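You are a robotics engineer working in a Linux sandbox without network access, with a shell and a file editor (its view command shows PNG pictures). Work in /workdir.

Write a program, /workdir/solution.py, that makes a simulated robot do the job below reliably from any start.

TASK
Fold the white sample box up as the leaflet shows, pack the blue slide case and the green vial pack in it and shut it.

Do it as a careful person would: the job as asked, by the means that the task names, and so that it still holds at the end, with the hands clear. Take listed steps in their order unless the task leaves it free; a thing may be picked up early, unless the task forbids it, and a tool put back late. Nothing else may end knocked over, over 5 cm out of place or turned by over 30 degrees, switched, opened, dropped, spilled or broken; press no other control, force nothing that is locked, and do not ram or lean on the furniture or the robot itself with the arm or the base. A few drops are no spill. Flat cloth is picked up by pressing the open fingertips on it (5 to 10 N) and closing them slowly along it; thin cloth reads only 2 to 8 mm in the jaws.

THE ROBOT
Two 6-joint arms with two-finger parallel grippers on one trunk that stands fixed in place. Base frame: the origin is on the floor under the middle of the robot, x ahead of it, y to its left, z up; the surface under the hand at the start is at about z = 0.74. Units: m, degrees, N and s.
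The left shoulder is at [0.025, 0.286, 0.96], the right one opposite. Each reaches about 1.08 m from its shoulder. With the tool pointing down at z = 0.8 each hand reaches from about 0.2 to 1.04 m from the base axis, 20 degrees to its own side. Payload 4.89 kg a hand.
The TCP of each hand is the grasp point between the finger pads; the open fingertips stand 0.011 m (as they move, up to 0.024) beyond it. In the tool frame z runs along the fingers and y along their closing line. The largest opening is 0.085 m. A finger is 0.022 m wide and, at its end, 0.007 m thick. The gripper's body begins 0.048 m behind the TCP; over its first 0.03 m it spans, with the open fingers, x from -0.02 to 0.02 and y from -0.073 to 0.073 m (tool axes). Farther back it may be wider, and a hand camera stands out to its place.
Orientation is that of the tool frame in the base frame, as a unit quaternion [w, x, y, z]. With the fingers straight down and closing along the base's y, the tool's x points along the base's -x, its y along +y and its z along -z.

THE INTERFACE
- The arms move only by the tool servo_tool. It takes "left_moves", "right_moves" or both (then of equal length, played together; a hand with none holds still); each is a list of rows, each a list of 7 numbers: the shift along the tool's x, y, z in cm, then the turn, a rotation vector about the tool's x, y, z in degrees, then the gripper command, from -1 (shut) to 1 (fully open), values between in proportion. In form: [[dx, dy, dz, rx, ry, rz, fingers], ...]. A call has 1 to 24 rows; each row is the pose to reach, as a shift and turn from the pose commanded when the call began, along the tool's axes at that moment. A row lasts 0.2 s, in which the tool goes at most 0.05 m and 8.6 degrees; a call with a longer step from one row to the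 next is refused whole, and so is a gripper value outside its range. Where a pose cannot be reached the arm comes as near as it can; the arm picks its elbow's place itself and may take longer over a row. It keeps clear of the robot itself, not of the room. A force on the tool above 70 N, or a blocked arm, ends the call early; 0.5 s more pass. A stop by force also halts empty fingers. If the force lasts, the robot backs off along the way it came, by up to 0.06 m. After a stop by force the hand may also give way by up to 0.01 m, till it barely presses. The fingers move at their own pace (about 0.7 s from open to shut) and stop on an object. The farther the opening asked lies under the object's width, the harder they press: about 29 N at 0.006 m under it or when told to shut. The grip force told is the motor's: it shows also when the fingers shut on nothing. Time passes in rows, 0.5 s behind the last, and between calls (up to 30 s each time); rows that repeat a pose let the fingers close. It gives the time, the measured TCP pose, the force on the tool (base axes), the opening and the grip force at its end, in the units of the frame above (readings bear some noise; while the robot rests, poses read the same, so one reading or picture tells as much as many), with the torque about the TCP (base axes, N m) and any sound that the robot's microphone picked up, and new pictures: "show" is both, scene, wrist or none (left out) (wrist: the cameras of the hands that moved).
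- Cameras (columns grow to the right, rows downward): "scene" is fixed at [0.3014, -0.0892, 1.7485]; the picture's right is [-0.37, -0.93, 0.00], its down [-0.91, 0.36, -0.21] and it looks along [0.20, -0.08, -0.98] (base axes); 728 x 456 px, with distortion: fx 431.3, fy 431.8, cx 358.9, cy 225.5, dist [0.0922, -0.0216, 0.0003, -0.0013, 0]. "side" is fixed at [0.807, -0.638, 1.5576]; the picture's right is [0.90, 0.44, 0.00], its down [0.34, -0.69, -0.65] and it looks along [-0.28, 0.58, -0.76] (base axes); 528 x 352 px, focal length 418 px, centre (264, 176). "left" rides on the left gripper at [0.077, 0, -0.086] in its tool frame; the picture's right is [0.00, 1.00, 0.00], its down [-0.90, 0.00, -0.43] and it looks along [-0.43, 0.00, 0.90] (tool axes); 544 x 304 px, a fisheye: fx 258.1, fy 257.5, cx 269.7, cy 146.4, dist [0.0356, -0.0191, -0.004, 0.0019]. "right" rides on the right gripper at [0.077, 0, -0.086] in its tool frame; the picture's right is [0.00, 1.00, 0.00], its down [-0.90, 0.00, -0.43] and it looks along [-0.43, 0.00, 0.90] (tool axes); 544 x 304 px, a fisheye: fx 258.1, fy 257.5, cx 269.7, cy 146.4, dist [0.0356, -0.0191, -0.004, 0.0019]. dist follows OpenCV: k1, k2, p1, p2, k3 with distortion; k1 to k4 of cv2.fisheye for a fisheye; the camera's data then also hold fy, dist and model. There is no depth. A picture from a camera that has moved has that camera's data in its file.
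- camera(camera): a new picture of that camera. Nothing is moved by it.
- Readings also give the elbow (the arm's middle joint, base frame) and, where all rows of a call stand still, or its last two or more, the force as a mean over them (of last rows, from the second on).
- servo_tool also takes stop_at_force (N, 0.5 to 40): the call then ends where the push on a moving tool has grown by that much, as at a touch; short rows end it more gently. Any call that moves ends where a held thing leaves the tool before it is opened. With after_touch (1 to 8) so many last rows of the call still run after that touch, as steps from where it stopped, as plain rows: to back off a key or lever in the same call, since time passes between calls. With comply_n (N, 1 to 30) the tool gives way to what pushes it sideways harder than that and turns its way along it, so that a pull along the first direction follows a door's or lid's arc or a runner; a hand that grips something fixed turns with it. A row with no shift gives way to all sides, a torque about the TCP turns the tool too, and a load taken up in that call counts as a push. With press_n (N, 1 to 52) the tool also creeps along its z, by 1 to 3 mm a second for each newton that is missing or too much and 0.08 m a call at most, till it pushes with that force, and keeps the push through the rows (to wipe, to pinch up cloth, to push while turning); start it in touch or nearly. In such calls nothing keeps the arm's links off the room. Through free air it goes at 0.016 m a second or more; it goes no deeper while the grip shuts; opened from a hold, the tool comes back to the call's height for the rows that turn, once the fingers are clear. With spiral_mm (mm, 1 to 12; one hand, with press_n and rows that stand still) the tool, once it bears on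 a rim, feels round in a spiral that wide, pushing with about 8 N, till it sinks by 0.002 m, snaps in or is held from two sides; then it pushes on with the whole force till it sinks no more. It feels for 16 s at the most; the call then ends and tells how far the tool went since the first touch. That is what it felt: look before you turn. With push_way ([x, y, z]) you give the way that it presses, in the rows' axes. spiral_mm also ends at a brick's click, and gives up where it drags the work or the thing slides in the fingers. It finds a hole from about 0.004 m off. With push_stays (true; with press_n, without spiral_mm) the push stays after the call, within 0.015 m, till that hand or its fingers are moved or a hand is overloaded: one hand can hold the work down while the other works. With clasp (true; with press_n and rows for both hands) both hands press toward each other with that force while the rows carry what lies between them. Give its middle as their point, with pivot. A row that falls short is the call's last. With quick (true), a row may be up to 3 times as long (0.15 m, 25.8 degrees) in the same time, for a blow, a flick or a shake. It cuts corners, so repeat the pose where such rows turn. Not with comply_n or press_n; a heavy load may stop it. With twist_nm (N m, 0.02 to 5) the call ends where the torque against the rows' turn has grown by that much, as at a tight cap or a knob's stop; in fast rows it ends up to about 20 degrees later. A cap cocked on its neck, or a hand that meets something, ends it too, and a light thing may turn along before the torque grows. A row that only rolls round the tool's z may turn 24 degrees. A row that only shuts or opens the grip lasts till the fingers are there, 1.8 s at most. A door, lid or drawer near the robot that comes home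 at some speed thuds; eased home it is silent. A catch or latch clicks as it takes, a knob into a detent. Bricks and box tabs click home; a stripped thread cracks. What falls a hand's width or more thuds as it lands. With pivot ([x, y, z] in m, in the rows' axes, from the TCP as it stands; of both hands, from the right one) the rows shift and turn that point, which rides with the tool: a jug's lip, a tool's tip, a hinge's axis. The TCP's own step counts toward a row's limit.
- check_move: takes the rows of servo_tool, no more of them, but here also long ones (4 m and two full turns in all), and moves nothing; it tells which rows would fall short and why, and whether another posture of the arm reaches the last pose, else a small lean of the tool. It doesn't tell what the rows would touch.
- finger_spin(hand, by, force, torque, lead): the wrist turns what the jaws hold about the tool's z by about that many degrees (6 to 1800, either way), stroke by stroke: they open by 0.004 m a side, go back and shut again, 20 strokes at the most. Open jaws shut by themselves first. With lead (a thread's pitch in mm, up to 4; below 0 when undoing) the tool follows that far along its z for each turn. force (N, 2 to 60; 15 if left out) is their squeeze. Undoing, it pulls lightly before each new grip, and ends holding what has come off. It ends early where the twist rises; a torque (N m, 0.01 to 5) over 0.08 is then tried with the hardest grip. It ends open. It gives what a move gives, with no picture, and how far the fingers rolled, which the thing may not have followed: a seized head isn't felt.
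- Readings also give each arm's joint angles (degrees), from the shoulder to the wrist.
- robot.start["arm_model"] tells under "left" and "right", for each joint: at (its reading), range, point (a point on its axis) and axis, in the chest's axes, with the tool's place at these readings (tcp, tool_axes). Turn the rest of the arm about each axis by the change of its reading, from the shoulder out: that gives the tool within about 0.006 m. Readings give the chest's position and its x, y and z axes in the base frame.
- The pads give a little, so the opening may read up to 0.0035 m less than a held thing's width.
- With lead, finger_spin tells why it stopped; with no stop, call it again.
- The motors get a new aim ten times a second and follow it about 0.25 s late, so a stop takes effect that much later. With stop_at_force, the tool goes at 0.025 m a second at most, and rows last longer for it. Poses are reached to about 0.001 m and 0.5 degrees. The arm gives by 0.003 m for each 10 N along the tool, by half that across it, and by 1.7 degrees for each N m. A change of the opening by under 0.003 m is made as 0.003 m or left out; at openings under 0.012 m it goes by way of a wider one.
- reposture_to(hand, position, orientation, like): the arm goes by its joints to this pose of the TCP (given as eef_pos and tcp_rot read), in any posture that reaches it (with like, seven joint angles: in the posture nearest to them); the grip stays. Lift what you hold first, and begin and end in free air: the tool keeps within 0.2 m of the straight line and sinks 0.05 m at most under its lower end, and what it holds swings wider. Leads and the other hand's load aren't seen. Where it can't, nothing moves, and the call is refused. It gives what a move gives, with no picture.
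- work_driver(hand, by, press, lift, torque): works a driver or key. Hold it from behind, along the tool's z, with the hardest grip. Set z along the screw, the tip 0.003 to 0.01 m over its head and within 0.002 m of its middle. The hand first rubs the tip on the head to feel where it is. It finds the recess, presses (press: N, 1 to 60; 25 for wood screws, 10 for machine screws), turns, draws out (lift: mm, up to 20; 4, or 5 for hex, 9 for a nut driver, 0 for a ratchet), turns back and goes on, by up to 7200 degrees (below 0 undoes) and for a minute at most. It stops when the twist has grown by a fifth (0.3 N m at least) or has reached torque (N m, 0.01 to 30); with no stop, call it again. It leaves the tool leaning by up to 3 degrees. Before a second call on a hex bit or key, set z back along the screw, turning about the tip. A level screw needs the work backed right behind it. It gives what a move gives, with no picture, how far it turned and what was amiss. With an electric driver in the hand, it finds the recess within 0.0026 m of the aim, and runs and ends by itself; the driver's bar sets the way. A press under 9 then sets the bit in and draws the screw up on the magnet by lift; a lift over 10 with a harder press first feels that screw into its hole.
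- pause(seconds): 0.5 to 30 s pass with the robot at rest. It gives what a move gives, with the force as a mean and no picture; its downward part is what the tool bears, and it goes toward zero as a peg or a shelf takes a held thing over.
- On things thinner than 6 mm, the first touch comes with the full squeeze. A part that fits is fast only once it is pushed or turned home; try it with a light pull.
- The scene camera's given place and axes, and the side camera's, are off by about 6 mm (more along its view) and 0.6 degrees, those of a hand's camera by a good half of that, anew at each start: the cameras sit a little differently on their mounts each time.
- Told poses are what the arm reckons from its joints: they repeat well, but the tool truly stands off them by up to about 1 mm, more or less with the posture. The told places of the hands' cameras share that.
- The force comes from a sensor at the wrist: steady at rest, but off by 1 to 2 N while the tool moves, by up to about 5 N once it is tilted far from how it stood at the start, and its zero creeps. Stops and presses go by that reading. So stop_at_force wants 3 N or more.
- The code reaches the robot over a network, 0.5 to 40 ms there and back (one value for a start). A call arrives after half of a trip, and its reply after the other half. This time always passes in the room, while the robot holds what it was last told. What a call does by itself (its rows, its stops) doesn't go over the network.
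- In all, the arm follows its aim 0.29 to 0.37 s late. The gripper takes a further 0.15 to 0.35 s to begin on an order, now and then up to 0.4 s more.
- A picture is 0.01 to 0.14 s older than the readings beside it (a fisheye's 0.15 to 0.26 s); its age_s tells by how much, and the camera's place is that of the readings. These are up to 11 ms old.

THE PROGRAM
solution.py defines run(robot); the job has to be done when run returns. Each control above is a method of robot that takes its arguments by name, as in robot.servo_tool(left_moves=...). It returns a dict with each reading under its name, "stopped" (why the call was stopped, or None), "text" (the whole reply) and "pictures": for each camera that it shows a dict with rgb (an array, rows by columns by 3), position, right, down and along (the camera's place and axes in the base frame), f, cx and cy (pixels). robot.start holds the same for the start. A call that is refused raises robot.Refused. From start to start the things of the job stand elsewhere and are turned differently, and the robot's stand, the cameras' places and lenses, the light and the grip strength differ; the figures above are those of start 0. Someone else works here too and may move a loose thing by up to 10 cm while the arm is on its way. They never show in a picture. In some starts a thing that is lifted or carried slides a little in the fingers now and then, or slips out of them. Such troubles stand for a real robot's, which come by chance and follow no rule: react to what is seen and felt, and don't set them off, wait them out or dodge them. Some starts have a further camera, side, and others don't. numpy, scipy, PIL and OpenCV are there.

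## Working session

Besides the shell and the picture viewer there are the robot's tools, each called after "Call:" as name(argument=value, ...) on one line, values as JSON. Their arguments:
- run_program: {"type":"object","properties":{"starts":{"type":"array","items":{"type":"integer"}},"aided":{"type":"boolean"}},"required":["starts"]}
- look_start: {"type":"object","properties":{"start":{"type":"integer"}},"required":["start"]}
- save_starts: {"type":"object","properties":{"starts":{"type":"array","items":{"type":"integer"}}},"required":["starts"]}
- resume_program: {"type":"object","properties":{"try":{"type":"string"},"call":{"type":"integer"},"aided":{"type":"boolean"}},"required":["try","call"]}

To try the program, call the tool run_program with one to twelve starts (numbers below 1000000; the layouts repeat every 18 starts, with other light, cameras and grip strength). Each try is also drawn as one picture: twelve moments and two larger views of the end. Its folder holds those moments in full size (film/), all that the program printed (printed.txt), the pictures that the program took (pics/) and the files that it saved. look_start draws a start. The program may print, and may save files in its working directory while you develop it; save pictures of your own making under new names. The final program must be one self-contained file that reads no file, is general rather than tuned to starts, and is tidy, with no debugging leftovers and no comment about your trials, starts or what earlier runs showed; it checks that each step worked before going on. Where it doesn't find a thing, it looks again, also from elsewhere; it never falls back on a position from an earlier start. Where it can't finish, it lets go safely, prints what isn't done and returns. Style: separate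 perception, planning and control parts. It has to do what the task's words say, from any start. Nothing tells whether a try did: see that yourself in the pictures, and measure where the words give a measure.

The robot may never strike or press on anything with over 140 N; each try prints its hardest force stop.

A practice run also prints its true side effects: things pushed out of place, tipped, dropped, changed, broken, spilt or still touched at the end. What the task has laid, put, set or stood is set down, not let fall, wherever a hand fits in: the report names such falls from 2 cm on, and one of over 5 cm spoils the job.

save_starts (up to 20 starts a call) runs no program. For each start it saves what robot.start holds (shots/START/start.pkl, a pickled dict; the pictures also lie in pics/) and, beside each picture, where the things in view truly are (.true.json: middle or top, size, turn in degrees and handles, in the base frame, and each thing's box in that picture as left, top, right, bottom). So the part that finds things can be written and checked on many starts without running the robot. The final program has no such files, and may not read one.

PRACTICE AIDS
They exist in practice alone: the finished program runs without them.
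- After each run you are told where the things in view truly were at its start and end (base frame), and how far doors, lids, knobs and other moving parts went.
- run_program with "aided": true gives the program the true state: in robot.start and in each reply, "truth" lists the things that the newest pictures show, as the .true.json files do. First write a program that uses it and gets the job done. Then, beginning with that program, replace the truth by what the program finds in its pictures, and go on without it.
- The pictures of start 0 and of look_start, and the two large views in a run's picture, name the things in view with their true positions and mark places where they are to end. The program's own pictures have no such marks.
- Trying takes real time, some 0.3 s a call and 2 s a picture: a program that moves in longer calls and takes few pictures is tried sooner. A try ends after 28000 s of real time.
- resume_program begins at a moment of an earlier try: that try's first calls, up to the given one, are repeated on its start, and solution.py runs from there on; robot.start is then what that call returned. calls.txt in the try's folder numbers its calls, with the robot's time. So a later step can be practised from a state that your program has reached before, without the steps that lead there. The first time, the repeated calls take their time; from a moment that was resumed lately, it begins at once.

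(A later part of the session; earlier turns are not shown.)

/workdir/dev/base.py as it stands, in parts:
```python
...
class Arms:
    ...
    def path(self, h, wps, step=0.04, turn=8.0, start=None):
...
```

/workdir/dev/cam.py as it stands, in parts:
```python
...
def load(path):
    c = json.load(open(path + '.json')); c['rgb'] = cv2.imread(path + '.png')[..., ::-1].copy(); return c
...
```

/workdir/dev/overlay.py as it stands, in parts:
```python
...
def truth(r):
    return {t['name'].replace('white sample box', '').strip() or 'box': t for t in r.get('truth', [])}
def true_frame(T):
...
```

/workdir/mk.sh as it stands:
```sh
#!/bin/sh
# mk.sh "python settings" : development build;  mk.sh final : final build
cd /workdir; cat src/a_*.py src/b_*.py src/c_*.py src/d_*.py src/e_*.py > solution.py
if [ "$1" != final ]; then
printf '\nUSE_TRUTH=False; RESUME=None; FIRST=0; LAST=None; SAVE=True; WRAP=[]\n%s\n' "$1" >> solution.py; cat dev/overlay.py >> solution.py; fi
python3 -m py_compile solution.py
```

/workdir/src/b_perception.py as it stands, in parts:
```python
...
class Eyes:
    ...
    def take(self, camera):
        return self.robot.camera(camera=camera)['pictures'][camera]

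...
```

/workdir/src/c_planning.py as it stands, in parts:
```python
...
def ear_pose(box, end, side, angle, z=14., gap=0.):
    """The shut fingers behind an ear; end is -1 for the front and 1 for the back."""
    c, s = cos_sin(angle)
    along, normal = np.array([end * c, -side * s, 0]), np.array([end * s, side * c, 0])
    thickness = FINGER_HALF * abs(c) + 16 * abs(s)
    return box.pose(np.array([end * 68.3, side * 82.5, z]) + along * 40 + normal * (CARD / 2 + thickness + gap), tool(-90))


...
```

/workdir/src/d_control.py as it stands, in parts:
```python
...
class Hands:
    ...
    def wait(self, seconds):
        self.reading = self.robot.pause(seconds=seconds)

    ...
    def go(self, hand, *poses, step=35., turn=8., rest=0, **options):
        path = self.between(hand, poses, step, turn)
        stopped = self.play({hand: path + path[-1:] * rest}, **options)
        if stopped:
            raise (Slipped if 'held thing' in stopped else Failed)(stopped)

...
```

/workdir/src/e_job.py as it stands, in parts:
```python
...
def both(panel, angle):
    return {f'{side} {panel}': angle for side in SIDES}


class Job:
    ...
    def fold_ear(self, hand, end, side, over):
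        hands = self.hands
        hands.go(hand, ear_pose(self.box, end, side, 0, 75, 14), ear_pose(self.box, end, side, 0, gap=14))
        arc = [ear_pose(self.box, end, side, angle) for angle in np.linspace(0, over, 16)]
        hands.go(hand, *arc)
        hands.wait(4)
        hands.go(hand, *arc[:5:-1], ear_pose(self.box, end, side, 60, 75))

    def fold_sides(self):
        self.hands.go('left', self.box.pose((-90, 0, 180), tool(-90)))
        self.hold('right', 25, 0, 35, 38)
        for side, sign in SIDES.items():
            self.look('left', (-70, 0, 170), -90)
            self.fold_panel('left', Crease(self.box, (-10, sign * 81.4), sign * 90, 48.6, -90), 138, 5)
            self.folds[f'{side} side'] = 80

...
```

View /workdir/start0/pics/000_scene.png

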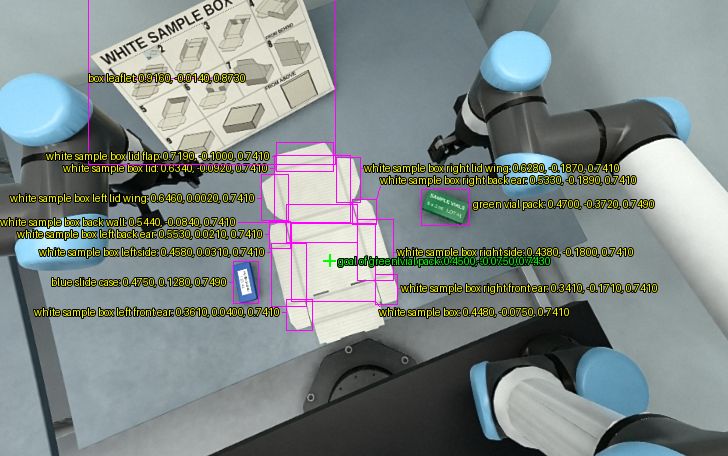

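```bash
cd /workdir && grep -l "iw" runs/*/printed.txt | tr '\n' ' '; echo; for r in 015 016 017 018 019; do echo == $r; grep -i -E "iw" runs/${r}_start3/printed.txt | cut -c1-210 | head -22; done
```

```text
runs/011_start3/printed.txt runs/013_start3/printed.txt runs/014_start3/printed.txt runs/015_start3/printed.txt runs/016_start3/printed.txt runs/017_start3/printed.txt runs/018_start3/printed.txt runs/019_start3/printed.txt runs/020_start3/printed.txt runs/021_start3/printed.txt runs/022_start3/printed.txt runs/023_start3/printed.txt runs/024_start3/printed.txt runs/031_start0/printed.txt 
== 015
110   a 19 r 46.2: tip [-180.9, -0.2, 14.1] F [-13.9, -0.7, 1.3] | Ls 78 Rs 76 Lfe 70 Rfe 75 Lbe -1 fw 3 wt 6 iw 5 | box [1, 0, 1] 0 t0
112   a 28 r 46.4: tip [-177.8, -0.4, 22.1] F [-12.4, -1.0, 2.3] | Ls 78 Rs 76 Lfe 70 Rfe 75 Lbe -1 wt 12 iw 12 | box [1, 0, 1] 0 t0
113   a 37 r 46.1: tip [-173.9, -0.3, 28.5] F [-12.9, -0.3, 4.3] | Ls 78 Rs 76 Lfe 70 Rfe 75 Lbe -1 wt 18 iw 17 | box [1, 0, 1] 0 t0
114   a 46 r 46.0: tip [-169.4, 0.1, 34.4] F [-13.3, -2.8, 7.7] | Ls 78 Rs 76 Lfe 70 Rfe 75 Lbe -1 wt 18 iw 26 | box [1, 0, 1] 0 t0
114 pried [12.7, 13.4, 13.5, 12.0, 12.9, 14.7]: tip [-169.4, 0.1, 34.4] F [-13.3, -2.8, 7.7] | Ls 78 Rs 76 Lfe 70 Rfe 75 Lbe -1 wt 18 iw 26 | box [1, 0, 1] 0 t0
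116 held: tip [-167.7, 0.5, 33.8] F [-9.8, -0.6, 5.2] | Ls 78 Rs 76 Lfe 70 Rfe 75 Lbe -1 wt 18 iw 30 | box [1, 0, 1] 0 t0
118 rest: tip [-193.3, -0.7, 6.6] F [-0.0, 0.3, 1.2] | Ls 78 Rs 76 Lfe 70 Rfe 75 Lbe -1 wt 6 iw 12 | box [1, 0, 1] 0 t0
119 up 10: tip [-177.3, 0.3, 5.8] F [-0.9, 0.4, 2.4] | Ls 78 Rs 76 Lfe 70 Rfe 75 Lbe -1 wt 6 iw 12 | box [1, 0, 1] 0 t0
120 up 20: tip [-171.0, -0.5, 19.5] F [-1.4, 0.7, 0.2] | Ls 78 Rs 76 Lfe 70 Rfe 75 Lbe -1 fw 6 wt 9 iw 16 | box [1, 0, 1] 0 t0
121 up 30: tip [-163.1, -0.2, 32.7] F [-2.0, 1.2, 0.1] | Ls 78 Rs 76 Lfe 70 Rfe 75 Lbe -1 fw 11 wt 13 iw 20 | box [1, 0, 1] 0 t0
122 up 42: tip [-150.6, -0.1, 49.5] F [-2.1, 1.5, -0.3] | Ls 78 Rs 76 Lfe 70 Rfe 75 Lbe -1 fw 20 wt 16 iw 25 | box [1, 0, 1] 0 t0
124 up 54: tip [-135.9, -0.2, 63.0] F [-2.1, 0.5, 0.0] | Ls 78 Rs 76 Lfe 70 Rfe 75 Lbe -1 fw 34 wt 16 iw 25 | box [1, 0, 1] 0 t0
125 up 66: tip [-119.6, 0.4, 73.8] F [-2.2, -0.5, 0.9] | Ls 74 Rs 76 Lfe 74 Rfe 75 Lbe -1 fw 48 wt 15 iw 23 | box [1, 0, 1] 0 t0
126 up 78: tip [-101.7, 0.4, 81.1] F [-1.9, -0.0, 0.9] | Ls 72 Rs 73 Lfe 79 Rfe 80 Lbe -1 fw 63 wt 14 iw 21 | box [1, 0, 1] 0 t0
127 up 90: tip [-84.3, 1.1, 84.4] F [-1.8, -0.4, 0.0] | Ls 71 Rs 72 Lfe 84 Rfe 84 Lbe -1 fw 76 wt 13 iw 20 | box [1, 0, 1] 0 t0
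129 up: tip [-84.1, 1.0, 84.4] F [-1.6, -0.4, 0.6] | Ls 71 Rs 72 Lfe 84 Rfe 84 Lbe -1 fw 76 wt 13 iw 20 | box [1, 0, 1] 0 t0
131 free: tip [-177.8, -0.2, 74.3] F [0.1, 0.2, 0.2] | Ls 71 Rs 72 Lfe 70 Rfe 75 Lbe -1 fw 39 wt 6 iw 13 | box [1, 0, 1] 0 t0
== 016
134 start: tip [-172.0, 0.4, 55.4] F [-0.1, 0.3, 1.6] | Ls 71 Rs 72 Lfe 70 Rfe 75 Lbe -1 fw 39 wt 6 iw 13 | box [0, 0, 1] 0 t0
136 (-120, 38, 45, 50) w 50.3: tip [-102.3, 0.2, 56.1] F [-1.6, 1.4, 2.0] | Ls 70 Rs 71 Lfe 84 Rfe 84 Lbe -1 fw 75 wt 10 iw 17 | box [0, 0, 1] 0 t0
138 (-95, 40, 45, 50) w 50.0: tip [-77.2, 0.2, 57.9] F [-2.3, 1.0, 1.1] | Ls 70 Rs 71 Lfe 97 Rfe 97 Lbe -1 fw 93 wt 10 iw 17 | box [0, 0, 1] 0 t0
139 (-82, 42, 45, 50) w 50.8: tip [-64.8, 0.5, 60.4] F [-2.9, 0.6, 2.3] | Ls 70 Rs 71 Lfe 106 Rfe 107 Lbe -1 fw 95 wt 14 iw 20 | box [0, 0, 1] 0 t0
140 (-73.3, 42, 45, 50) w 51.2: tip [-56.1, 0.1, 60.2] F [-3.0, 0.9, 2.8] | Ls 70 Rs 71 Lfe 109 Rfe 112 Lbe -1 fw 97 wt 16 iw 24 | box [0, 0, 1] 0 t0
142 (-73.3, 42, 30, 47) w 48.8: tip [-53.1, 0.4, 55.7] F [-2.5, -1.0, 6.2] | Ls 70 Rs 70 Lfe 116 Rfe 116 Lbe -1 fw 98 wt 27 iw 30 | box [0, 0, 1] 0 t0
144 (-73.3, 42, 15, 43) w 45.2: tip [-50.6, 0.5, 54.4] F [0.8, -2.3, 15.4] | Ls 73 Rs 73 Lfe 122 Rfe 122 Lbe -1 fw 98 wt 29 iw 42 | box [0, 0, 1] 0 t0
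145 (-73.3, 42, 0, 40) w 45.6: tip [-52.0, 0.9, 46.3] F [1.1, -1.0, 8.8] | Ls 75 Rs 75 Lfe 115 Rfe 115 Lbe -1 fw 93 wt 28 iw 52 | box [0, 0, 1] 0 t0
147 (-73.3, 30, 0, 40) w 46.4: tip [-54.0, 1.0, 32.1] F [-3.3, 1.9, 5.9] | Ls 76 Rs 76 Lfe 111 Rfe 111 Lbe -1 fw 94 wt 27 iw 49 | box [0, 0, 1] 0 t0
149 (-73.3, 18, 0, 40) w 49.6: tip [-54.4, 1.0, 23.2] F [-4.8, -0.7, 13.2] | Ls 77 Rs 77 Lfe 110 Rfe 111 Lbe -1 fw 94 wt 27 iw 50 | box [0, 0, 1] 0 t0
150 (-73.3, 18, 0, 30) w 46.7: tip [-57.4, 0.9, 22.1] F [0.2, 1.0, 9.8] | Ls 77 Rs 77 Lfe 105 Rfe 105 Lbe -1 fw 90 wt 27 iw 55 | box [0, 0, 1] 0 t0
151 (-73.3, 18, 0, 20) w 46.1: tip [-61.0, 0.9, 21.4] F [2.7, -0.1, 7.6] | Ls 77 Rs 77 Lfe 100 Rfe 100 Lbe -1 fw 86 wt 27 iw 60 | box [0, 0, 1] 0 t0
152 (-73.3, 18, 0, 14) w 45.2: tip [-63.3, 1.1, 23.9] F [0.0, -2.1, 4.9] | Ls 77 Rs 77 Lfe 93 Rfe 94 Lbe -1 fw 84 wt 26 iw 60 | box [0, 0, 1] 0 t0
154 pinch w 44.4: tip [-67.6, 0.9, 20.7] F [3.7, 2.8, 12.0] | Ls 78 Rs 78 Lfe 87 Rfe 87 Lbe -1 fw 79 wt 20 iw 74 | box [0, 0, 1] 0 t0
161 open: tip [-68.6, 0.9, 19.5] F [1.9, 1.5, 8.8] | Ls 79 Rs 79 Lfe 87 Rfe 87 Lbe -1 fw 78 wt 20 iw 77 | box [0, 0, 1] 0 t0
162 up: tip [-69.0, 23.0, 124.1] F [0.2, 0.2, -0.5] | Ls 78 Rs 78 Lfe 79 Rfe 79 Lbe -1 fw 54 wt 12 iw 43 | box [0, 0, 1] 0 t0
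== 017
134 start: tip [-173.1, 0.3, 60.5] F [-0.1, 0.5, 1.5] | Ls 71 Rs 72 Lfe 70 Rfe 75 Lbe -1 fw 39 wt 6 iw 13 | box [0, 0, 1] 0 t0
137 ((-110, 43), (-77, 78)) w 48.5: tip [-93.7, 0.6, 60.3] F [-1.1, 0.5, 1.5] | Ls 71 Rs 72 Lfe 70 Rfe 75 Lbe -1 fw 46 wt 7 iw 13 | box [0, 0, 1] 0 t0
138 ((-85, 43), (-52, 78)) w 48.8: tip [-68.5, 0.3, 60.8] F [-2.7, -0.0, 1.6] | Ls 69 Rs 71 Lfe 82 Rfe 83 Lbe -1 fw 73 wt 6 iw 12 | box [0, 0, 1] 0 t0
140 ((-76, 38), (-42, 72)) w 48.8: tip [-59.6, 0.5, 56.1] F [-3.7, 0.5, 2.9] | Ls 69 Rs 71 Lfe 87 Rfe 87 Lbe -1 fw 83 wt 6 iw 12 | box [0, 0, 1] 0 t0
141 ((-75, 28), (-38, 62)) w 51.2: tip [-58.3, 0.7, 48.7] F [-5.2, -0.7, 10.8] | Ls 69 Rs 71 Lfe 86 Rfe 87 Lbe -1 fw 82 wt 6 iw 13 | box [0, 0, 1] 0 t0
143 ((-75, 22), (-37, 56)) w 55.6: tip [-57.9, 0.8, 43.4] F [-6.7, -0.2, 13.6] | Ls 69 Rs 71 Lfe 85 Rfe 85 Lbe -1 fw 78 wt 10 iw 20 | box [0, 0, 1] 0 t0
144 ((-75, 17), (-37, 50)) w 55.9: tip [-59.4, 0.8, 38.9] F [-10.0, -1.0, 16.8] | Ls 69 Rs 71 Lfe 82 Rfe 83 Lbe -1 fw 73 wt 15 iw 27 | box [0, 0, 1] 0 t0
146 ((-75, 16), (-38, 44)) w 52.9: tip [-61.6, 0.7, 34.3] F [-13.1, -2.7, 14.2] | Ls 69 Rs 71 Lfe 80 Rfe 81 Lbe -1 fw 68 wt 17 iw 38 | box [0, 0, 1] 0 t0
148 ((-75, 16), (-40, 38)) w 50.3: tip [-62.1, 0.8, 31.2] F [-12.7, -2.8, 11.9] | Ls 69 Rs 71 Lfe 80 Rfe 80 Lbe -1 fw 67 wt 17 iw 44 | box [0, 0, 1] 0 t0
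150 ((-74.5, 16), (-43, 32)) w 46.1: tip [-63.5, 1.1, 27.0] F [-12.3, 0.2, 8.4] | Ls 69 Rs 71 Lfe 78 Rfe 79 Lbe -1 fw 64 wt 14 iw 58 | box [1, 0, 1] 0 t0
151 ((-74, 16), (-47, 27)) w 45.6: tip [-62.4, 0.9, 25.2] F [-8.0, -0.6, 9.3] | Ls 69 Rs 71 Lfe 80 Rfe 81 Lbe -1 fw 67 wt 13 iw 60 | box [1, 0, 1] 0 t0
153 ((-73.5, 18), (-55, 22)) w 44.4: tip [-63.8, 0.9, 21.8] F [-1.9, 0.6, 3.2] | Ls 69 Rs 71 Lfe 82 Rfe 82 Lbe -1 fw 71 wt 10 iw 68 | box [1, 0, 1] 0 t0
154 ((-73.3, 19), (-59, 20)) w 43.5: tip [-65.5, 0.7, 20.6] F [0.0, 0.5, 3.3] | Ls 69 Rs 71 Lfe 86 Rfe 84 Lbe -1 fw 75 wt 10 iw 70 | box [1, 0, 1] 0 t0
156 pinch w 43.2: tip [-67.2, 0.8, 21.1] F [0.9, 1.6, 6.9] | Ls 69 Rs 71 Lfe 89 Rfe 86 Lbe -1 fw 76 wt 11 iw 70 | box [0, 0, 1] 0 t0
163 open: tip [-68.7, 0.9, 21.3] F [-1.1, 0.8, 8.1] | Ls 70 Rs 72 Lfe 87 Rfe 84 Lbe -1 fw 74 wt 13 iw 71 | box [0, 0, 1] 0 t0
165 up: tip [-69.0, 29.8, 140.2] F [0.3, 0.1, -0.5] | Ls 70 Rs 72 Lfe 70 Rfe 75 Lbe -1 fw 44 wt 6 iw 40 | box [0, 0, 1] 0 t0
== 018
135 start: tip [-136.5, -0.1, 43.9] F [-0.9, 0.5, 0.8] | Ls 70 Rs 72 Lfe 72 Rfe 75 Lbe -1 fw 51 wt 7 iw 13 | box [0, 0, 1] 0 t0
136 ((-115, 39), (-82, 74)) w 47.9: tip [-98.1, 0.1, 56.8] F [-1.5, 1.1, 0.9] | Ls 70 Rs 71 Lfe 85 Rfe 85 Lbe -1 fw 79 wt 9 iw 15 | box [0, 0, 1] 0 t0
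138 ((-85, 43), (-52, 78)) w 48.5: tip [-68.7, 0.5, 60.8] F [-2.4, 0.4, 1.5] | Ls 70 Rs 71 Lfe 101 Rfe 102 Lbe -1 fw 94 wt 13 iw 19 | box [0, 0, 1] 0 t0
140 ((-76, 38), (-42, 72)) w 48.5: tip [-59.8, 0.6, 56.1] F [-3.1, 2.2, 3.4] | Ls 70 Rs 70 Lfe 110 Rfe 113 Lbe -1 fw 97 wt 18 iw 26 | box [0, 0, 1] 0 t0
142 ((-75, 28), (-38, 62)) w 50.8: tip [-56.2, 0.8, 47.9] F [-1.2, 1.4, 8.4] | Ls 70 Rs 70 Lfe 116 Rfe 116 Lbe -1 fw 98 wt 28 iw 32 | box [0, 0, 1] 0 t0
143 ((-75, 22), (-37, 56)) w 52.0: tip [-55.0, 0.7, 44.4] F [0.0, 0.4, 15.2] | Ls 72 Rs 72 Lfe 120 Rfe 120 Lbe -1 fw 98 wt 29 iw 37 | box [0, 0, 1] 0 t0
145 ((-75, 17), (-37, 50)) w 54.1: tip [-54.9, 0.8, 41.1] F [0.8, -2.6, 20.9] | Ls 73 Rs 73 Lfe 122 Rfe 123 Lbe -1 fw 98 wt 30 iw 41 | box [0, 0, 1] 0 t0
147 ((-75, 16), (-38, 44)) w 51.2: tip [-54.6, 0.7, 41.2] F [2.9, -3.5, 28.6] | Ls 75 Rs 74 Lfe 124 Rfe 124 Lbe -1 fw 98 wt 31 iw 44 | box [0, 0, 1] 0 t0
148 ((-75, 16), (-40, 38)) w 47.3: tip [-54.5, 1.0, 42.7] F [4.5, -5.7, 36.8] | Ls 75 Rs 75 Lfe 125 Rfe 126 Lbe -1 fw 97 wt 31 iw 46 | box [0, 0, 1] 0 t0
149 ((-74.5, 16), (-43, 32)) w 37.2: tip [-56.8, 2.7, 46.5] F [3.9, -10.5, 68.3] | Ls 77 Rs 77 Lfe 124 Rfe 124 Lbe -1 fw 96 wt 33 iw 49 | box [-3, 2, 1] 0 t0
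151 ((-74, 16), (-47, 27)) w 38.8: tip [-55.6, 3.1, 45.7] F [11.3, -6.5, 66.8] | Ls 78 Rs 78 Lfe 123 Rfe 126 Lbe -1 fw 96 wt 28 iw 56 | box [-3, 2, 1] 0 t0
152 ((-73.5, 18), (-55, 22)) w 32.5: tip [-57.1, 4.8, 48.2] F [-8.5, -0.6, 13.5] | Ls 79 Rs 79 Lfe 120 Rfe 121 Lbe -1 fw 95 wt 28 iw 57 | box [-2, 3, 1] -1 t0
156 ((-73.3, 19), (-59, 20)) w 16.3: tip [-66.1, -0.5, 20.1] F [0.8, 0.5, -0.5] | Ls 87 Rs 87 Lfe 90 Rfe 90 Lbe -1 fw 90 wt 42 iw 123 | box [-2, 1, 2] 0 t1
158 pinch w 9.2: tip [-69.3, 0.2, 18.4] F [-0.3, 0.1, 0.0] | Ls 88 Rs 88 Lfe 90 Rfe 90 Lbe -1 fw 91 wt 58 iw 122 | box [-1, 1, 2] -1 t0
160 open: tip [-69.1, 0.2, 18.4] F [1.1, 0.1, 1.7] | Ls 87 Rs 87 Lfe 89 Rfe 89 Lbe -1 fw 88 wt 42 iw 109 | box [-7, 1, 1] -1 t0
162 up: tip [-68.5, 30.1, 140.0] F [0.1, 0.1, -0.3] | Ls 79 Rs 78 Lfe 80 Rfe 80 Lbe -1 fw 55 wt 27 iw 70 | box [-11, 1, 1] 0 t0
== 019
137 ((-76, 42), (-40, 78)) w 51.2: tip [-57.8, 0.4, 60.5] F [-2.9, 0.9, 2.5] | Ls 70 Rs 71 Lfe 108 Rfe 109 Lbe -1 fw 96 wt 17 iw 25 | box [0, 0, 1] 0 t0
138 ((-76, 33), (-36, 69)) w 55.3: tip [-56.0, 0.6, 52.8] F [-1.9, 1.1, 5.4] | Ls 70 Rs 70 Lfe 111 Rfe 112 Lbe -1 fw 97 wt 24 iw 30 | box [0, 0, 1] 0 t0
139 ((-84, 31), (-45, 68)) w 55.3: tip [-64.5, 0.5, 51.4] F [-0.2, 0.7, 6.1] | Ls 70 Rs 70 Lfe 107 Rfe 107 Lbe -1 fw 96 wt 21 iw 28 | box [0, 0, 1] 0 t0
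140 ((-80, 23), (-42, 59)) w 54.1: tip [-60.1, 0.6, 44.8] F [1.1, 0.5, 11.5] | Ls 72 Rs 72 Lfe 112 Rfe 113 Lbe -1 fw 96 wt 26 iw 38 | box [0, 0, 1] 0 t0
141 ((-76, 19), (-41, 51)) w 50.8: tip [-57.1, 0.8, 43.0] F [0.3, -2.8, 20.3] | Ls 74 Rs 74 Lfe 115 Rfe 115 Lbe -1 fw 96 wt 26 iw 44 | box [0, 0, 1] 0 t0
144 ((-75, 19), (-42, 44)) w 46.1: tip [-57.0, 0.9, 42.9] F [1.7, -4.6, 28.4] | Ls 76 Rs 76 Lfe 117 Rfe 117 Lbe -1 fw 96 wt 26 iw 51 | box [0, 0, 1] 0 t0
145 ((-74.5, 20), (-46, 37)) w 39.6: tip [-56.1, 0.9, 45.1] F [8.2, -5.8, 39.3] | Ls 77 Rs 77 Lfe 118 Rfe 118 Lbe -1 fw 96 wt 26 iw 55 | box [0, 0, 1] 0 t0
```

```bash
cd /workdir && python3 -c "
import json
d=json.load(open('shots/0/000_scene.true.json')) if __import__('os').path.exists('shots/0/000_scene.true.json') else None
print(type(d))
" ; ls shots/0 shots/0/pics | head -30
```

```text
<class 'NoneType'>
shots/0:
pics
start.pkl

shots/0/pics:
000_left.json
000_left.png
000_left.true.json
000_right.json
000_right.png
000_right.true.json
000_scene.json
000_scene.png
000_scene.true.json
000_side.json
000_side.png
000_side.true.json
```

```bash
cd /workdir && for r in 020 021 022; do echo == $r; grep -i -E "iw" runs/${r}_start3/printed.txt | cut -c1-190 | tail -16; done; python3 - <<'E'
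import json
d=json.load(open('/workdir/shots/0/pics/000_scene.true.json'))
d = d if isinstance(d,list) else d.get('things',d)
for t in d:
    if any(k in t['name'] for k in ('wall top','inner wall','left front ear')): print({k:v for k,v in t.items()})
E
```

```text
== 020
136 grip 3.2: tip [18.3, -86.7, 8.2] F [0.9, -8.2, 23.5] | Ls 71 Rs 91 Lfe 70 Rfe 88 Lbe -1 fw 34 wt 6 iw 12 | box [0, -5, 1] -1 t0
137 grip 3.2: tip [18.4, -86.5, 8.2] F [0.2, -4.9, 16.7] | Ls 71 Rs 91 Lfe 70 Rfe 88 Lbe -1 fw 34 wt 6 iw 12 | box [0, -5, 1] -1 t0
143 ((-77, 42), (-43, 77)) w 49.1: tip [-60.8, -9.2, 60.2] F [-3.3, 0.9, 3.2] | Ls 71 Rs 91 Lfe 98 Rfe 90 Lbe -1 fw 91 wt 19 iw 30 | box [1, -4, 1] -1 t0
145 ((-76, 30), (-39, 66)) w 52.9: tip [-58.3, -9.0, 49.1] F [-2.9, 1.3, 5.4] | Ls 74 Rs 91 Lfe 102 Rfe 90 Lbe -1 fw 91 wt 31 iw 35 | box [1, -4, 1] -1 t0
146 ((-75, 22), (-38, 56)) w 50.8: tip [-55.6, -9.0, 41.8] F [0.0, 0.3, 9.2] | Ls 78 Rs 91 Lfe 104 Rfe 90 Lbe -1 fw 91 wt 34 iw 48 | box [1, -4, 1] -1 t0
147 ((-75, 19), (-40, 47)) w 46.7: tip [-55.7, -9.1, 37.0] F [3.3, 0.2, 11.1] | Ls 81 Rs 91 Lfe 101 Rfe 90 Lbe -1 fw 90 wt 30 iw 67 | box [1, -4, 1] -1 t0
149 ((-74.5, 20), (-45, 38)) w 35.5: tip [-58.9, -9.1, 31.2] F [0.4, 1.9, 6.9] | Ls 83 Rs 91 Lfe 90 Rfe 90 Lbe -1 fw 89 wt 31 iw 92 | box [1, -4, 1] -1 t0
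150 ((-74, 22), (-52, 32)) w 27.5: tip [-60.6, -9.1, 30.1] F [7.2, -0.6, 8.7] | Ls 84 Rs 91 Lfe 89 Rfe 90 Lbe -1 fw 89 wt 30 iw 105 | box [0, -4, 1] 0 t0
152 ((-73.5, 24), (-57, 28)) w 20.4: tip [-63.5, -9.2, 28.2] F [4.5, -1.3, 7.5] | Ls 86 Rs 91 Lfe 90 Rfe 90 Lbe -1 fw 89 wt 34 iw 116 | box [0, -4, 1] 0 t0
155 pinch w 10.4: tip [-68.0, -9.1, 25.2] F [1.9, 0.3, 4.5] | Ls 87 Rs 91 Lfe 90 Rfe 90 Lbe -1 fw 91 wt 52 iw 124 | box [-1, -4, 1] 0 t0
156 pinch w 9.2: tip [-68.5, -9.1, 24.7] F [-1.9, -1.4, 9.4] | Ls 88 Rs 91 Lfe 90 Rfe 90 Lbe -1 fw 91 wt 57 iw 122 | box [-1, -4, 1] 0 t0
157 pinch w 9.2: tip [-68.6, -9.0, 24.5] F [-2.3, -3.1, 16.7] | Ls 88 Rs 91 Lfe 90 Rfe 90 Lbe -1 fw 91 wt 59 iw 120 | box [0, -4, 1] 0 t0
158 pinch w 9.2: tip [-68.6, -8.8, 23.3] F [-3.3, -4.1, 23.0] | Ls 88 Rs 91 Lfe 90 Rfe 90 Lbe -1 fw 90 wt 60 iw 120 | box [0, -4, 1] 0 t0
159 pinch w 9.2: tip [-68.8, -8.2, 19.8] F [-3.9, -0.6, 23.5] | Ls 88 Rs 91 Lfe 90 Rfe 90 Lbe -1 fw 90 wt 60 iw 119 | box [0, -4, 1] 0 t0
== 021
137 grip 2.7: tip [20.1, -81.2, 16.0] F [0.6, 0.3, 1.0] | Ls 71 Rs 90 Lfe 70 Rfe 86 Lbe -1 fw 34 wt 6 iw 13 | box [1, 0, 1] -1 t0
138 grip 2.7: tip [20.1, -81.1, 15.9] F [1.0, -2.4, 13.4] | Ls 71 Rs 90 Lfe 70 Rfe 86 Lbe -1 fw 34 wt 6 iw 13 | box [1, 0, 1] -1 t0
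149 rolled w 17.7: tip [-64.0, -29.2, 29.0] F [3.4, 1.5, 5.9] | Ls 86 Rs 90 Lfe 90 Rfe 90 Lbe -1 fw 89 wt 48 iw 109 | box [1, 1, 1] -1 t0
151 pinch w 9.2: tip [-67.6, -29.4, 26.7] F [3.0, 1.3, 5.9] | Ls 88 Rs 90 Lfe 90 Rfe 90 Lbe -1 fw 91 wt 58 iw 121 | box [1, 1, 1] -1 t0
154 let go: tip [20.0, -82.0, 80.0] F [0.4, 0.7, 0.0] | Ls 88 Rs 90 Lfe 90 Rfe 90 Lbe -1 fw 90 wt 59 iw 120 | box [1, 1, 2] -1 t0
156 above: tip [-71.0, 59.9, 67.5] F [-0.1, 2.3, 1.3] | Ls 88 Rs 90 Lfe 90 Lbe -1 fw 90 wt 60 iw 120 | box [1, 1, 2] -1 t0
157 touch: tip [-70.3, 60.1, 62.5] F [-0.2, 0.7, -0.6] | Ls 88 Rs 90 Lfe 90 Lbe -1 fw 90 wt 60 iw 120 | box [1, 1, 2] -1 t0
158 push: tip [-70.1, 59.9, 59.4] F [-0.2, 0.5, -0.3] | Ls 88 Rs 90 Lfe 90 Lbe -1 fw 90 wt 60 iw 120 | box [1, 1, 2] -1 t0
159 push: tip [-70.7, 59.2, 56.6] F [0.1, 2.0, 1.0] | Ls 88 Rs 90 Lfe 90 Lbe -1 fw 90 wt 60 iw 120 | box [1, 1, 2] -1 t0
160 push: tip [-70.8, 59.6, 56.0] F [-0.2, 0.8, 4.7] | Ls 88 Rs 90 Lfe 90 Lbe -1 fw 90 wt 60 iw 120 | box [1, 1, 2] -1 t0
161 push: tip [-70.9, 59.7, 55.6] F [0.8, -1.3, 11.0] | Ls 88 Rs 90 Lfe 90 Lbe -1 fw 90 wt 60 iw 120 | box [1, 1, 2] -1 t0
162 push: tip [-70.8, 59.5, 55.2] F [1.6, -3.7, 17.3] | Ls 88 Rs 90 Lfe 90 Lbe -1 fw 90 wt 60 iw 119 | box [1, 1, 2] -1 t0
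164 off: tip [-0.1, 59.0, 119.2] F [-0.1, -0.0, -0.4] | Ls 88 Rs 90 Lfe 90 Lbe -1 fw 90 wt 60 iw 119 | box [1, 1, 2] -1 t0
166 open: tip [-67.4, -29.4, 27.4] F [1.3, 0.1, 1.8] | Ls 87 Rs 87 Lfe 89 Lbe -1 fw 87 wt 47 iw 100 | box [-4, 1, 1] -1 t0
== 022
164 push: tip [-71.9, 58.7, 54.9] F [0.5, -2.9, 21.4] | Ls 88 Rs 90 Lfe 90 Rfe 90 Lbe -1 fw 90 wt 60 iw 119 | box [0, 0, 2] -0 t0
164 push: tip [-71.9, 58.8, 54.8] F [1.0, -4.9, 27.8] | Ls 88 Rs 90 Lfe 90 Rfe 90 Lbe -1 fw 90 wt 60 iw 119 | box [0, 0, 2] -0 t0
166 push: tip [-72.1, 58.9, 54.7] F [1.8, -6.4, 34.4] | Ls 88 Rs 90 Lfe 90 Rfe 90 Lbe -1 fw 90 wt 61 iw 119 | box [0, 0, 2] 1 t1
166 push: tip [-72.4, 59.1, 54.5] F [2.5, -8.5, 40.9] | Ls 88 Rs 90 Lfe 90 Rfe 90 Lbe -1 fw 90 wt 62 iw 118 | box [0, 0, 2] 1 t1
168 push: tip [-71.6, 59.1, 52.8] F [4.7, -9.3, 43.6] | Ls 89 Rs 90 Lfe 90 Rfe 90 Lbe -1 fw 90 wt 80 iw 100 | box [0, 1, 3] 1 t1 heard: click, click
{'name': 'white sample box left front ear', 'centre': [0.361, 0.04, 0.741], 'handles': [[0.338, 0.032, 0.741]], 'moves': 'turns', 'axis': [0.09, 1.0, 0.0], 'pivot': [0.39, 0.038, 0.741], 'now': -0.0, 'shut_open': [90.0, 0.0], 'box': [286, 299, 312, 330]}
```

```bash
cd /workdir && grep -E "^c(7[0-9]|80|9[0-6]) " runs/031_start0/trace.txt | cut -c1-120; cat dev/steps.py | sed -n 1,40p | cut -c1-200
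```

```text
c70 193s l [-10.3, 140.6, 0.1] F[-0.4, 6.0, -0.5] w0 
c71 194s l [-10.4, 140.3, 1.0] F[0.1, 12.1, -0.8] w0 
c72 195s l [-10.4, 140.2, 2.7] F[0.3, 12.2, -1.7] w0 Ls=3
c73 196s l [-10.6, 139.5, 7.9] F[0.0, 11.8, -1.2] w0 Ls=9
c74 197s l [-10.6, 138.1, 14.8] F[-0.9, 12.1, -1.7] w0 Ls=18
c75 198s l [-10.3, 135.0, 22.7] F[1.2, 13.4, 1.1] w0 Ls=28
c76 199s l [-10.5, 129.7, 30.7] F[-1.0, 11.8, 4.0] w0 Ls=39
c77 200s l [-10.1, 146.0, 2.0] F[1.5, -0.8, -0.5] w0 Ls=14
c78 205s l [-9.6, 66.5, 29.2] F[0.8, 4.2, 2.7] w0 Ls=135
c80 213s l [-10.2, 125.0, 75.1] F[0.3, -0.0, -0.8] w0 Ls=79
c90 226s l [-11.0, -136.4, 11.4] F[-1.2, -11.3, -1.8] w0 Ls=79 Rs=14
c91 226s l [-10.9, -133.8, 18.8] F[-0.8, -14.1, -0.1] w0 Ls=79 Rs=23
c92 228s l [-10.7, -129.4, 27.0] F[-2.3, -15.1, 4.5] w0 Ls=79 Rs=34
c93 229s l [-9.8, -145.9, 2.3] F[0.8, 0.2, -0.1] w0 Ls=79 Rs=11
c94 233s l [-10.0, -64.6, 28.7] F[1.4, -2.9, 2.8] w0 Ls=79 Rs=134
c96 242s l [-10.2, -124.4, 75.0] F[1.1, -0.6, 0.1] w0 Ls=79 Rs=78

VERBOSE = False

def hold(H, B, h, u, v, toward, lean=35, newtons=38, z=3):
    R = tool(toward, lean)
    H.go(h, B.pose((u, v, 70), R), B.pose((u, v, z + 10), R))
    H.press(h, newtons)

def release(H, h, rise=60):
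    H.shift(h, (0, 0, rise))

class Crease:
    """Poses of the fingertip's leading corner in the plane across a crease; r outward from it, z above the table."""
    def __init__(self, B, hinge, out, length, R):
        self.B, self.o, self.d, self.length, self.R = B, np.array([*hinge, 0.]), heading(out), length, R
    def at(self, r, z, lean=0.):
        T = rot(np.cross(UP, self.d), lean)
        return self.B.pose(self.o + self.d * r + UP * z + 11 * T @ self.d, T @ self.R)
    def on(self, angle, radius, drop=0., lean=0.):
        c, s = cs(angle); return self.at(radius * c + 1.5 * s, 1.5 + radius * s - 1.5 * c - drop, lean)
    def push(self, H, h, angle):
        c, s = cs(angle); return H.force(h) @ self.B.R @ (self.d * c + UP * s)
    def reach(self, H, h):
        p = self.B.local(H.tip(h)) - self.o; return p @ self.d - 11, p[2]

def pry(H, h, C, angles=(3, 8, 15, 24, 33, 42), want=14., follow=0.):
    B = C.B
    H.go(h, C.at(C.length + 7, 70), C.at(C.length + 7, 5))
    H.go(h, C.at(C.length + 7, -4), step=2, stop_at_force=3)
    z0 = C.reach(H, h)[1] - 0.3
    r = C.length + 1
    for _ in range(9):
        H.go(h, C.at(r, z0), step=3, rest=1)
        f = C.push(H, h, 0)
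        if f > want - 2: break
        r -= np.clip((want - f) * 0.33, 0.7, 3.5)
    edge = C.reach(H, h)[0]
    rep(H, B, f'edge {edge:.1f} r {r:.1f} z0 {z0:.1f}', h)
    C.o = C.o + C.d * (edge - C.length); r += C.length - edge
    last = 0; log = []
```

```bash
cd /workdir && grep -E "(Ls|Rs) 1[2-6][0-9]" runs/0{0,1}*/printed.txt | cut -c1-200 | head -30
```

```text
runs/010_start3/printed.txt:35 folded: tip [-10.2, 66.7, 29.2] F [-0.2, 4.5, 1.4] | Ls 135 Lfe -2 Lbe -2 | box [-1, 0, 1] -0 t0
runs/010_start3/printed.txt:66 folded: tip [-10.1, -63.3, 28.4] F [1.0, -2.4, 2.7] | Ls 79 Rs 134 Lfe -1 Lbe -1 | box [0, 5, 1] -0 t0
```

```bash
cd /workdir && grep -n -A6 "^USE_TRUTH=False" runs/031_start0/solution.py | cut -c1-300; sed -n '80,92p' runs/031_start0/calls.txt | cut -c1-150
```

```text
1016:USE_TRUTH=False; RESUME=None; FIRST=0; LAST=None; SAVE=True; WRAP=[]
1017-USE_TRUTH=True; WRAP=['slide_blank','move_item','fold_panel','fold_ear','seat_tabs']
1018-
1019-
1020-# ================= development overlay =================
1021-import pickle, os
1022-SHORT = {'left side': 'Ls', 'right side': 'Rs', 'left front ear': 'Lfe', 'right front ear': 'Rfe', 'left back ear': 'Lbe', 'right back ear': 'Rbe', 'front wall': 'fw', 'wall top': 'wt', 'inner wall': 'iw', 'back wall': 'bw', 'lid': 'lid', 'left lid wing': 'Lw', 'right lid wing': 'Rw', 'lid flap
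80 167.0 s camera
81 170.5 s servo_tool
82 170.5 s camera
83 173.9 s servo_tool
84 173.9 s camera
85 179.8 s servo_tool
86 183.2 s servo_tool
87 184.8 s servo_tool
88 186.8 s servo_tool
89 186.9 s camera
90 189.3 s servo_tool
91 190.5 s servo_tool
92 191.9 s servo_tool
```

```bash
cd /workdir && cat >> dev/overlay.py <<'E'
STATES = [{}, {}, {}, both('side', 88), both('front ear', 90), {'front wall': 40, 'wall top': 7, 'inner wall': 11},
          {**both('side', 90), 'front wall': 90, 'wall top': 80, 'inner wall': 100}, both('back ear', 94), {**both('wing', 88), 'flap': 50}, {'back wall': 43}, {}]
def resume_from(folder):
    def hook(job):
        for s in STATES[:FIRST + 1]: job.folds.update(s)
        job.eyes.mounts = pickle.load(open(f'/workdir/runs/{folder}/log.pkl', 'rb'))['mounts']
        DEV['T'] = truth(job.hands.robot.r.start)
        if 'box' not in DEV['T']: job.eyes.take('scene')
        job.box = true_frame(DEV['T'])
    return hook
if isinstance(RESUME, str): RESUME = resume_from(RESUME)
E
sed -i "s/48.6, -90), 138, 5)/48.6, -90), 158, 5)/" src/e_job.py
./mk.sh "USE_TRUTH=True; RESUME='031_start0'; FIRST=2; LAST=6; WRAP=['fold_panel','fold_ear','seat_tabs']"
```

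```text
(no output)
```

Call:
resume_program(try="031_start0", call=84, aided=true)

```text
start 0: the program ran to its end; ended at 245 s after 38 calls; force stops 0; side effects: sp box is still touched; sp box left front ear is still touched; picture: runs/032_start0/film.png
truly, at the start (base frame, m): white sample box middle [0.448, -0.075, 0.741], turned -95.0 degrees; blue slide case middle [0.475, 0.128, 0.749], turned 173.0 degrees; white sample box inside top [0.45, -0.075, 0.743], turned -95.0 degrees; green vial pack middle [0.47, -0.372, 0.749], turned -134.0 degrees; white sample box right back ear middle [0.533, -0.189, 0.741], turned to 0.0 degrees (shut 90.0, open 0.0); white sample box right side middle [0.438, -0.18, 0.741], turned to -0.0 degrees (shut 90.0, open 0.0); white sample box right lid wing middle [0.628, -0.187, 0.741], turned to 0.0 degrees (shut 90.0, open 0.0); white sample box left back ear middle [0.553, 0.021, 0.741], turned to 0.0 degrees (shut 90.0, open 0.0); white sample box left lid wing middle [0.646, 0.002, 0.741], turned to 0.0 degrees (shut 90.0, open 0.0); white sample box left side middle [0.458, 0.031, 0.741], turned to -0.0 degrees (shut 90.0, open 0.0); white sample box right front ear middle [0.341, -0.171, 0.741], turned to -0.0 degrees (shut 90.0, open 0.0); white sample box lid middle [0.634, -0.092, 0.741], turned to -0.0 degrees (shut 90.0, open 0.0); white sample box back wall middle [0.544, -0.084, 0.741], turned to -0.0 degrees (shut 90.0, open 0.0); box leaflet middle [0.916, -0.014, 0.873], turned -80.0 degrees; white sample box lid flap middle [0.719, -0.1, 0.741], turned to 0.0 degrees (shut 90.0, open 0.0); white sample box left front ear middle [0.361, 0.04, 0.741], turned to -0.0 degrees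 (shut 90.0, open 0.0)
truly, at the end (base frame, m): white sample box middle [0.538, 0.015, 0.742], turned -176.0 degrees; blue slide case middle [0.469, 0.29, 0.749], turned 173.0 degrees; white sample box inside top [0.538, 0.013, 0.743], turned -176.0 degrees; green vial pack middle [0.399, -0.381, 0.749], turned -134.0 degrees; white sample box left front ear middle [0.628, 0.117, 0.762], turned to -16.5 degrees (shut 90.0, open 0.0); white sample box back wall middle [0.544, -0.081, 0.742], turned to -0.3 degrees (shut 90.0, open 0.0); white sample box right side middle [0.455, 0.01, 0.766], turned to 87.2 degrees (shut 90.0, open 0.0); white sample box left side middle [0.626, 0.021, 0.765], turned to 74.2 degrees (shut 90.0, open 0.0); white sample box right back ear middle [0.452, -0.084, 0.766], turned to -20.4 degrees (shut 90.0, open 0.0); white sample box left back ear middle [0.641, -0.072, 0.762], turned to -22.4 degrees (shut 90.0, open 0.0); white sample box front wall middle [0.532, 0.11, 0.742], turned to 0.4 degrees (shut 90.0, open 0.0); white sample box wall top middle [0.53, 0.138, 0.742], turned to -0.0 degrees (shut 90.0, open 0.0); white sample box inner wall middle [0.528, 0.165, 0.742], turned to -0.0 degrees (shut 90.0, open 0.0); white sample box lid middle [0.55, -0.171, 0.742], turned to -0.1 degrees (shut 90.0, open 0.0); white sample box right front ear middle [0.439, 0.105, 0.765], turned to -20.4 degrees (shut 90.0, open 0.0); white sample box right lid wing middle [0.455, -0.18, 0.742], turned to 0.1 degrees (shut 90.0, open 0.0)
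truly, parts that move: white sample box right back ear turns from 90 (shut) to 0 (open) degrees: 0 at the start, -43.2 to 0.2 on the way, -20.4 at the end; white sample box right side turns from 90 (shut) to 0 (open) degrees: -0 at the start, -0 to 150.4 on the way, 87.2 at the end; white sample box right lid wing turns from 90 (shut) to 0 (open) degrees: 0 at the start, 0 to 0.1 on the way, 0.1 at the end; white sample box left back ear turns from 90 (shut) to 0 (open) degrees: 0 at the start, -48.3 to 0.7 on the way, -22.4 at the end; white sample box left lid wing turns from 90 (shut) to 0 (open) degrees: 0 at the start, 0 to 0.1 on the way, 0.1 at the end; white sample box left side turns from 90 (shut) to 0 (open) degrees: -0 at the start, -0.1 to 151.8 on the way, 74.2 at the end; white sample box right front ear turns from 90 (shut) to 0 (open) degrees: -0 at the start, -43.3 to 0.1 on the way, -20.4 at the end; white sample box lid turns from 90 (shut) to 0 (open) degrees: -0 at the start, -0.2 to 0.1 on the way, -0.1 at the end
  fit ([-1.6, 0.7], np.float64(-0.0)) 211s c19 fold_panel Ls=88 Lfe=-22 Lbe=-22 box[0, 0],0
  fit ([-0.9, 0.5], np.float64(-0.1)) 240s c35 fold_panel Rs=87 Rfe=-20 Rbe=-20 box[0, 4],-1
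240s c35 == 2 fold the sides up  box[0, 4],-1
  fit None 245s c38 FAILED in fold the front ears in: the left hand fell short Ls=74 Lfe=-16 box[0, 0],0
```

```bash
cd /workdir && python3 - <<'E'
import re
p='src/e_job.py'; s=open(p).read()
s=s.replace("""        hands.go(hand, ear_pose(self.box, end, side, 0, 75, 14), ear_pose(self.box, end, side, 0, gap=14))
        arc = [ear_pose(self.box, end, side, angle) for angle in np.linspace(0, over, 16)]
        hands.go(hand, *arc)
        hands.wait(4)
        hands.go(hand, *arc[:5:-1], ear_pose(self.box, end, side, 60, 75))
""","""        hands.go(hand, ear_pose(self.box, end, side, -25, 75, 10), ear_pose(self.box, end, side, -25, gap=10))
        arc = [ear_pose(self.box, end, side, angle) for angle in np.linspace(-20, over, 18)]
        hands.go(hand, *arc)
        hands.wait(4)
        hands.go(hand, *arc[:7:-1], ear_pose(self.box, end, side, 60, 75))
""")
s=s.replace("self.folds[f'{side} side'] = 80","self.folds.update({f'{side} side': 88, f'{side} front ear': -21, f'{side} back ear': -21})")
open(p,'w').write(s)
p='dev/overlay.py'; s=open(p).read()
s=s.replace("{}, both('side', 88), both(","{}, {**both('side', 88), **both('front ear', -21), **both('back ear', -21)}, both(")
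open(p,'w').write(s)
E
./mk.sh "USE_TRUTH=True; RESUME='031_start0'; FIRST=3; LAST=6; WRAP=['fold_panel','fold_ear','seat_tabs']"
```

```text
(no output)
```

Call:
resume_program(try="032_start0", call=119, aided=true)

```text
start 0: the program ran to its end; ended at 336 s after 53 calls; force stops 0; side effects: sp box front is still touched; sp box inner is still touched; sp box right side is still touched; picture: runs/033_start0/film.png
truly, at the start (base frame, m): white sample box middle [0.448, -0.075, 0.741], turned -95.0 degrees; blue slide case middle [0.475, 0.128, 0.749], turned 173.0 degrees; white sample box inside top [0.45, -0.075, 0.743], turned -95.0 degrees; green vial pack middle [0.47, -0.372, 0.749], turned -134.0 degrees; white sample box right back ear middle [0.533, -0.189, 0.741], turned to 0.0 degrees (shut 90.0, open 0.0); white sample box right side middle [0.438, -0.18, 0.741], turned to -0.0 degrees (shut 90.0, open 0.0); white sample box right lid wing middle [0.628, -0.187, 0.741], turned to 0.0 degrees (shut 90.0, open 0.0); white sample box left back ear middle [0.553, 0.021, 0.741], turned to 0.0 degrees (shut 90.0, open 0.0); white sample box left lid wing middle [0.646, 0.002, 0.741], turned to 0.0 degrees (shut 90.0, open 0.0); white sample box left side middle [0.458, 0.031, 0.741], turned to -0.0 degrees (shut 90.0, open 0.0); white sample box right front ear middle [0.341, -0.171, 0.741], turned to -0.0 degrees (shut 90.0, open 0.0); white sample box lid middle [0.634, -0.092, 0.741], turned to -0.0 degrees (shut 90.0, open 0.0); white sample box back wall middle [0.544, -0.084, 0.741], turned to -0.0 degrees (shut 90.0, open 0.0); box leaflet middle [0.916, -0.014, 0.873], turned -80.0 degrees; white sample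 box lid flap middle [0.719, -0.1, 0.741], turned to 0.0 degrees (shut 90.0, open 0.0); white sample box left front ear middle [0.361, 0.04, 0.741], turned to -0.0 degrees (shut 90.0, open 0.0)
truly, at the end (base frame, m): white sample box middle [0.536, 0.014, 0.741], turned -176.0 degrees; blue slide case middle [0.469, 0.29, 0.749], turned 173.0 degrees; white sample box inside top [0.536, 0.012, 0.743], turned -176.0 degrees; green vial pack middle [0.399, -0.381, 0.749], turned -134.0 degrees; white sample box wall top middle [0.531, 0.083, 0.789], turned to 97.5 degrees (shut 90.0, open 0.0); white sample box right side middle [0.455, 0.008, 0.766], turned to 90.0 degrees (shut 90.0, open 0.0); white sample box right front ear middle [0.479, 0.079, 0.765], turned to 89.5 degrees (shut 90.0, open 0.0); white sample box inner wall middle [0.532, 0.071, 0.767], turned to 61.4 degrees (shut 90.0, open 0.0); white sample box front wall middle [0.531, 0.086, 0.766], turned to 88.7 degrees (shut 90.0, open 0.0); white sample box right back ear middle [0.452, -0.085, 0.765], turned to -20.3 degrees (shut 90.0, open 0.0); white sample box left front ear middle [0.583, 0.086, 0.765], turned to 89.5 degrees (shut 90.0, open 0.0); white sample box back wall middle [0.543, -0.081, 0.741], turned to 0.1 degrees (shut 90.0, open 0.0); white sample box left side middle [0.617, 0.02, 0.766], turned to 90.0 degrees (shut 90.0, open 0.0); white sample box right lid wing middle [0.454, -0.181, 0.742], turned to 0.1 degrees (shut 90.0, open 0.0); white sample box lid middle [0.549, -0.172, 0.742], turned to -0.1 degrees (shut 90.0, open 0.0); white sample box left back ear middle [0.634, -0.072, 0.765], turned to -22.3 degrees (shut 90.0, open 0.0)
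truly, parts that move: white sample box right back ear turns from 90 (shut) to 0 (open) degrees: 0 at the start, -43.2 to 0.2 on the way, -20.3 at the end; white sample box right side turns from 90 (shut) to 0 (open) degrees: -0 at the start, -0 to 150.4 on the way, 90 at the end; white sample box right lid wing turns from 90 (shut) to 0 (open) degrees: 0 at the start, 0 to 0.1 on the way, 0.1 at the end; white sample box left back ear turns from 90 (shut) to 0 (open) degrees: 0 at the start, -48.3 to 0.7 on the way, -22.3 at the end; white sample box left lid wing turns from 90 (shut) to 0 (open) degrees: 0 at the start, 0 to 0.1 on the way, 0.1 at the end; white sample box left side turns from 90 (shut) to 0 (open) degrees: -0 at the start, -0 to 151.8 on the way, 90 at the end; white sample box right front ear turns from 90 (shut) to 0 (open) degrees: -0 at the start, -43.3 to 155.3 on the way, 89.5 at the end; white sample box lid turns from 90 (shut) to 0 (open) degrees: -0 at the start, -0.2 to -0 on the way, -0.1 at the end
  fit ([-0.7, -0.1], np.float64(-0.1)) 257s c6 fold_ear Ls=84 Rs=87 Lfe=90 Rfe=-20 Lbe=-22 Rbe=-20 box[0, 0],-0
271s c10 fold_ear Rs=83 Rfe=90 box[0, 0],-0
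271s c10 == 3 fold the front ears in  box[0, 0],-0
  fit ([-0.7, 0.6], np.float64(-0.0)) 302s c29 == 4 raise the front wall fw=39 wt=8 iw=11 box[1, 0],0
  fit ([-6.0, 1.3], np.float64(-0.1)) 336s c53 FAILED in roll the inner wall in and click its tabs home: the inner wall did not roll in Ls=90 Rs=90 fw=89 wt=98 iw=61 box[0, 0],0
```

```bash
cd /workdir && tail -14 runs/033_start0/trace.txt | sed 's/Lbe.*Rbe=-[0-9]*//' | cut -c1-170
```

```text
c40 319s l [-186.9, -31.2, 38.7] F[2.6, -1.3, 1.9] w48 Ls=84 Rs=90 Lfe=89 Rfe=90  fw=39 wt=8 iw=11
c41 320s l [-136.3, -29.5, 45.0] F[1.7, -1.2, 1.8] w48 Ls=84 Rs=90 Lfe=89 Rfe=90  fw=52 wt=9 iw=11
c42 321s l [-99.1, -29.9, 59.8] F[1.4, -2.0, 1.8] w48 Ls=84 Rs=90 Lfe=89 Rfe=90  fw=78 wt=10 iw=12
c43 322s l [-72.6, -29.5, 64.0] F[-0.2, -1.5, 1.6] w48 Ls=84 Rs=90 Lfe=91 Rfe=90  fw=91 wt=15 iw=16
c44 324s l [-61.7, -29.4, 60.3] F[-1.1, -1.3, 4.3] w49 Ls=84 Rs=90 Lfe=92 Rfe=92  fw=91 wt=24 iw=23
c45 325s l [-58.7, -29.2, 49.5] F[-1.0, -3.3, 5.6] w52 Ls=84 Rs=90 Lfe=94 Rfe=94  fw=91 wt=40 iw=25
c46 326s l [-56.3, -29.3, 40.9] F[3.3, -1.6, 6.7] w50 Ls=84 Rs=90 Lfe=94 Rfe=90  fw=89 wt=58 iw=25
c47 328s l [-57.0, -29.3, 34.6] F[2.5, -1.9, 4.9] w46 Ls=86 Rs=90 Lfe=92 Rfe=90  fw=86 wt=75 iw=25
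c48 329s l [-60.9, -29.3, 29.9] F[-1.6, 1.2, 1.9] w30 Ls=90 Rs=90 Lfe=89 Rfe=90  fw=86 wt=87 iw=42
c49 331s l [-62.0, -29.3, 29.6] F[3.2, -0.1, 2.4] w26 Ls=90 Rs=90 Lfe=90 Rfe=90  fw=88 wt=90 iw=46 STOP stopped in row 3 (left hand): the held thing left the tool; 
c50 332s l [-62.0, -29.3, 29.1] F[3.6, 0.1, 2.7] w25 Ls=90 Rs=90 Lfe=90 Rfe=90  fw=88 wt=91 iw=47 STOP stopped in row 1 (left hand): the held thing left the tool; 
c51 333s l [-63.0, -29.2, 27.7] F[4.4, 0.7, 4.6] w25 Ls=90 Rs=90 Lfe=90 Rfe=90  fw=88 wt=94 iw=48
c52 334s l [-65.0, -29.6, 26.9] F[3.2, 0.7, 2.8] w18 Ls=90 Rs=90 Lfe=90 Rfe=90  fw=89 wt=97 iw=59
c53 336s l [-65.8, -29.5, 28.1] F[7.2, -0.4, 10.7] w17 Ls=90 Rs=90 Lfe=90 Rfe=90  fw=89 wt=98 iw=61
```

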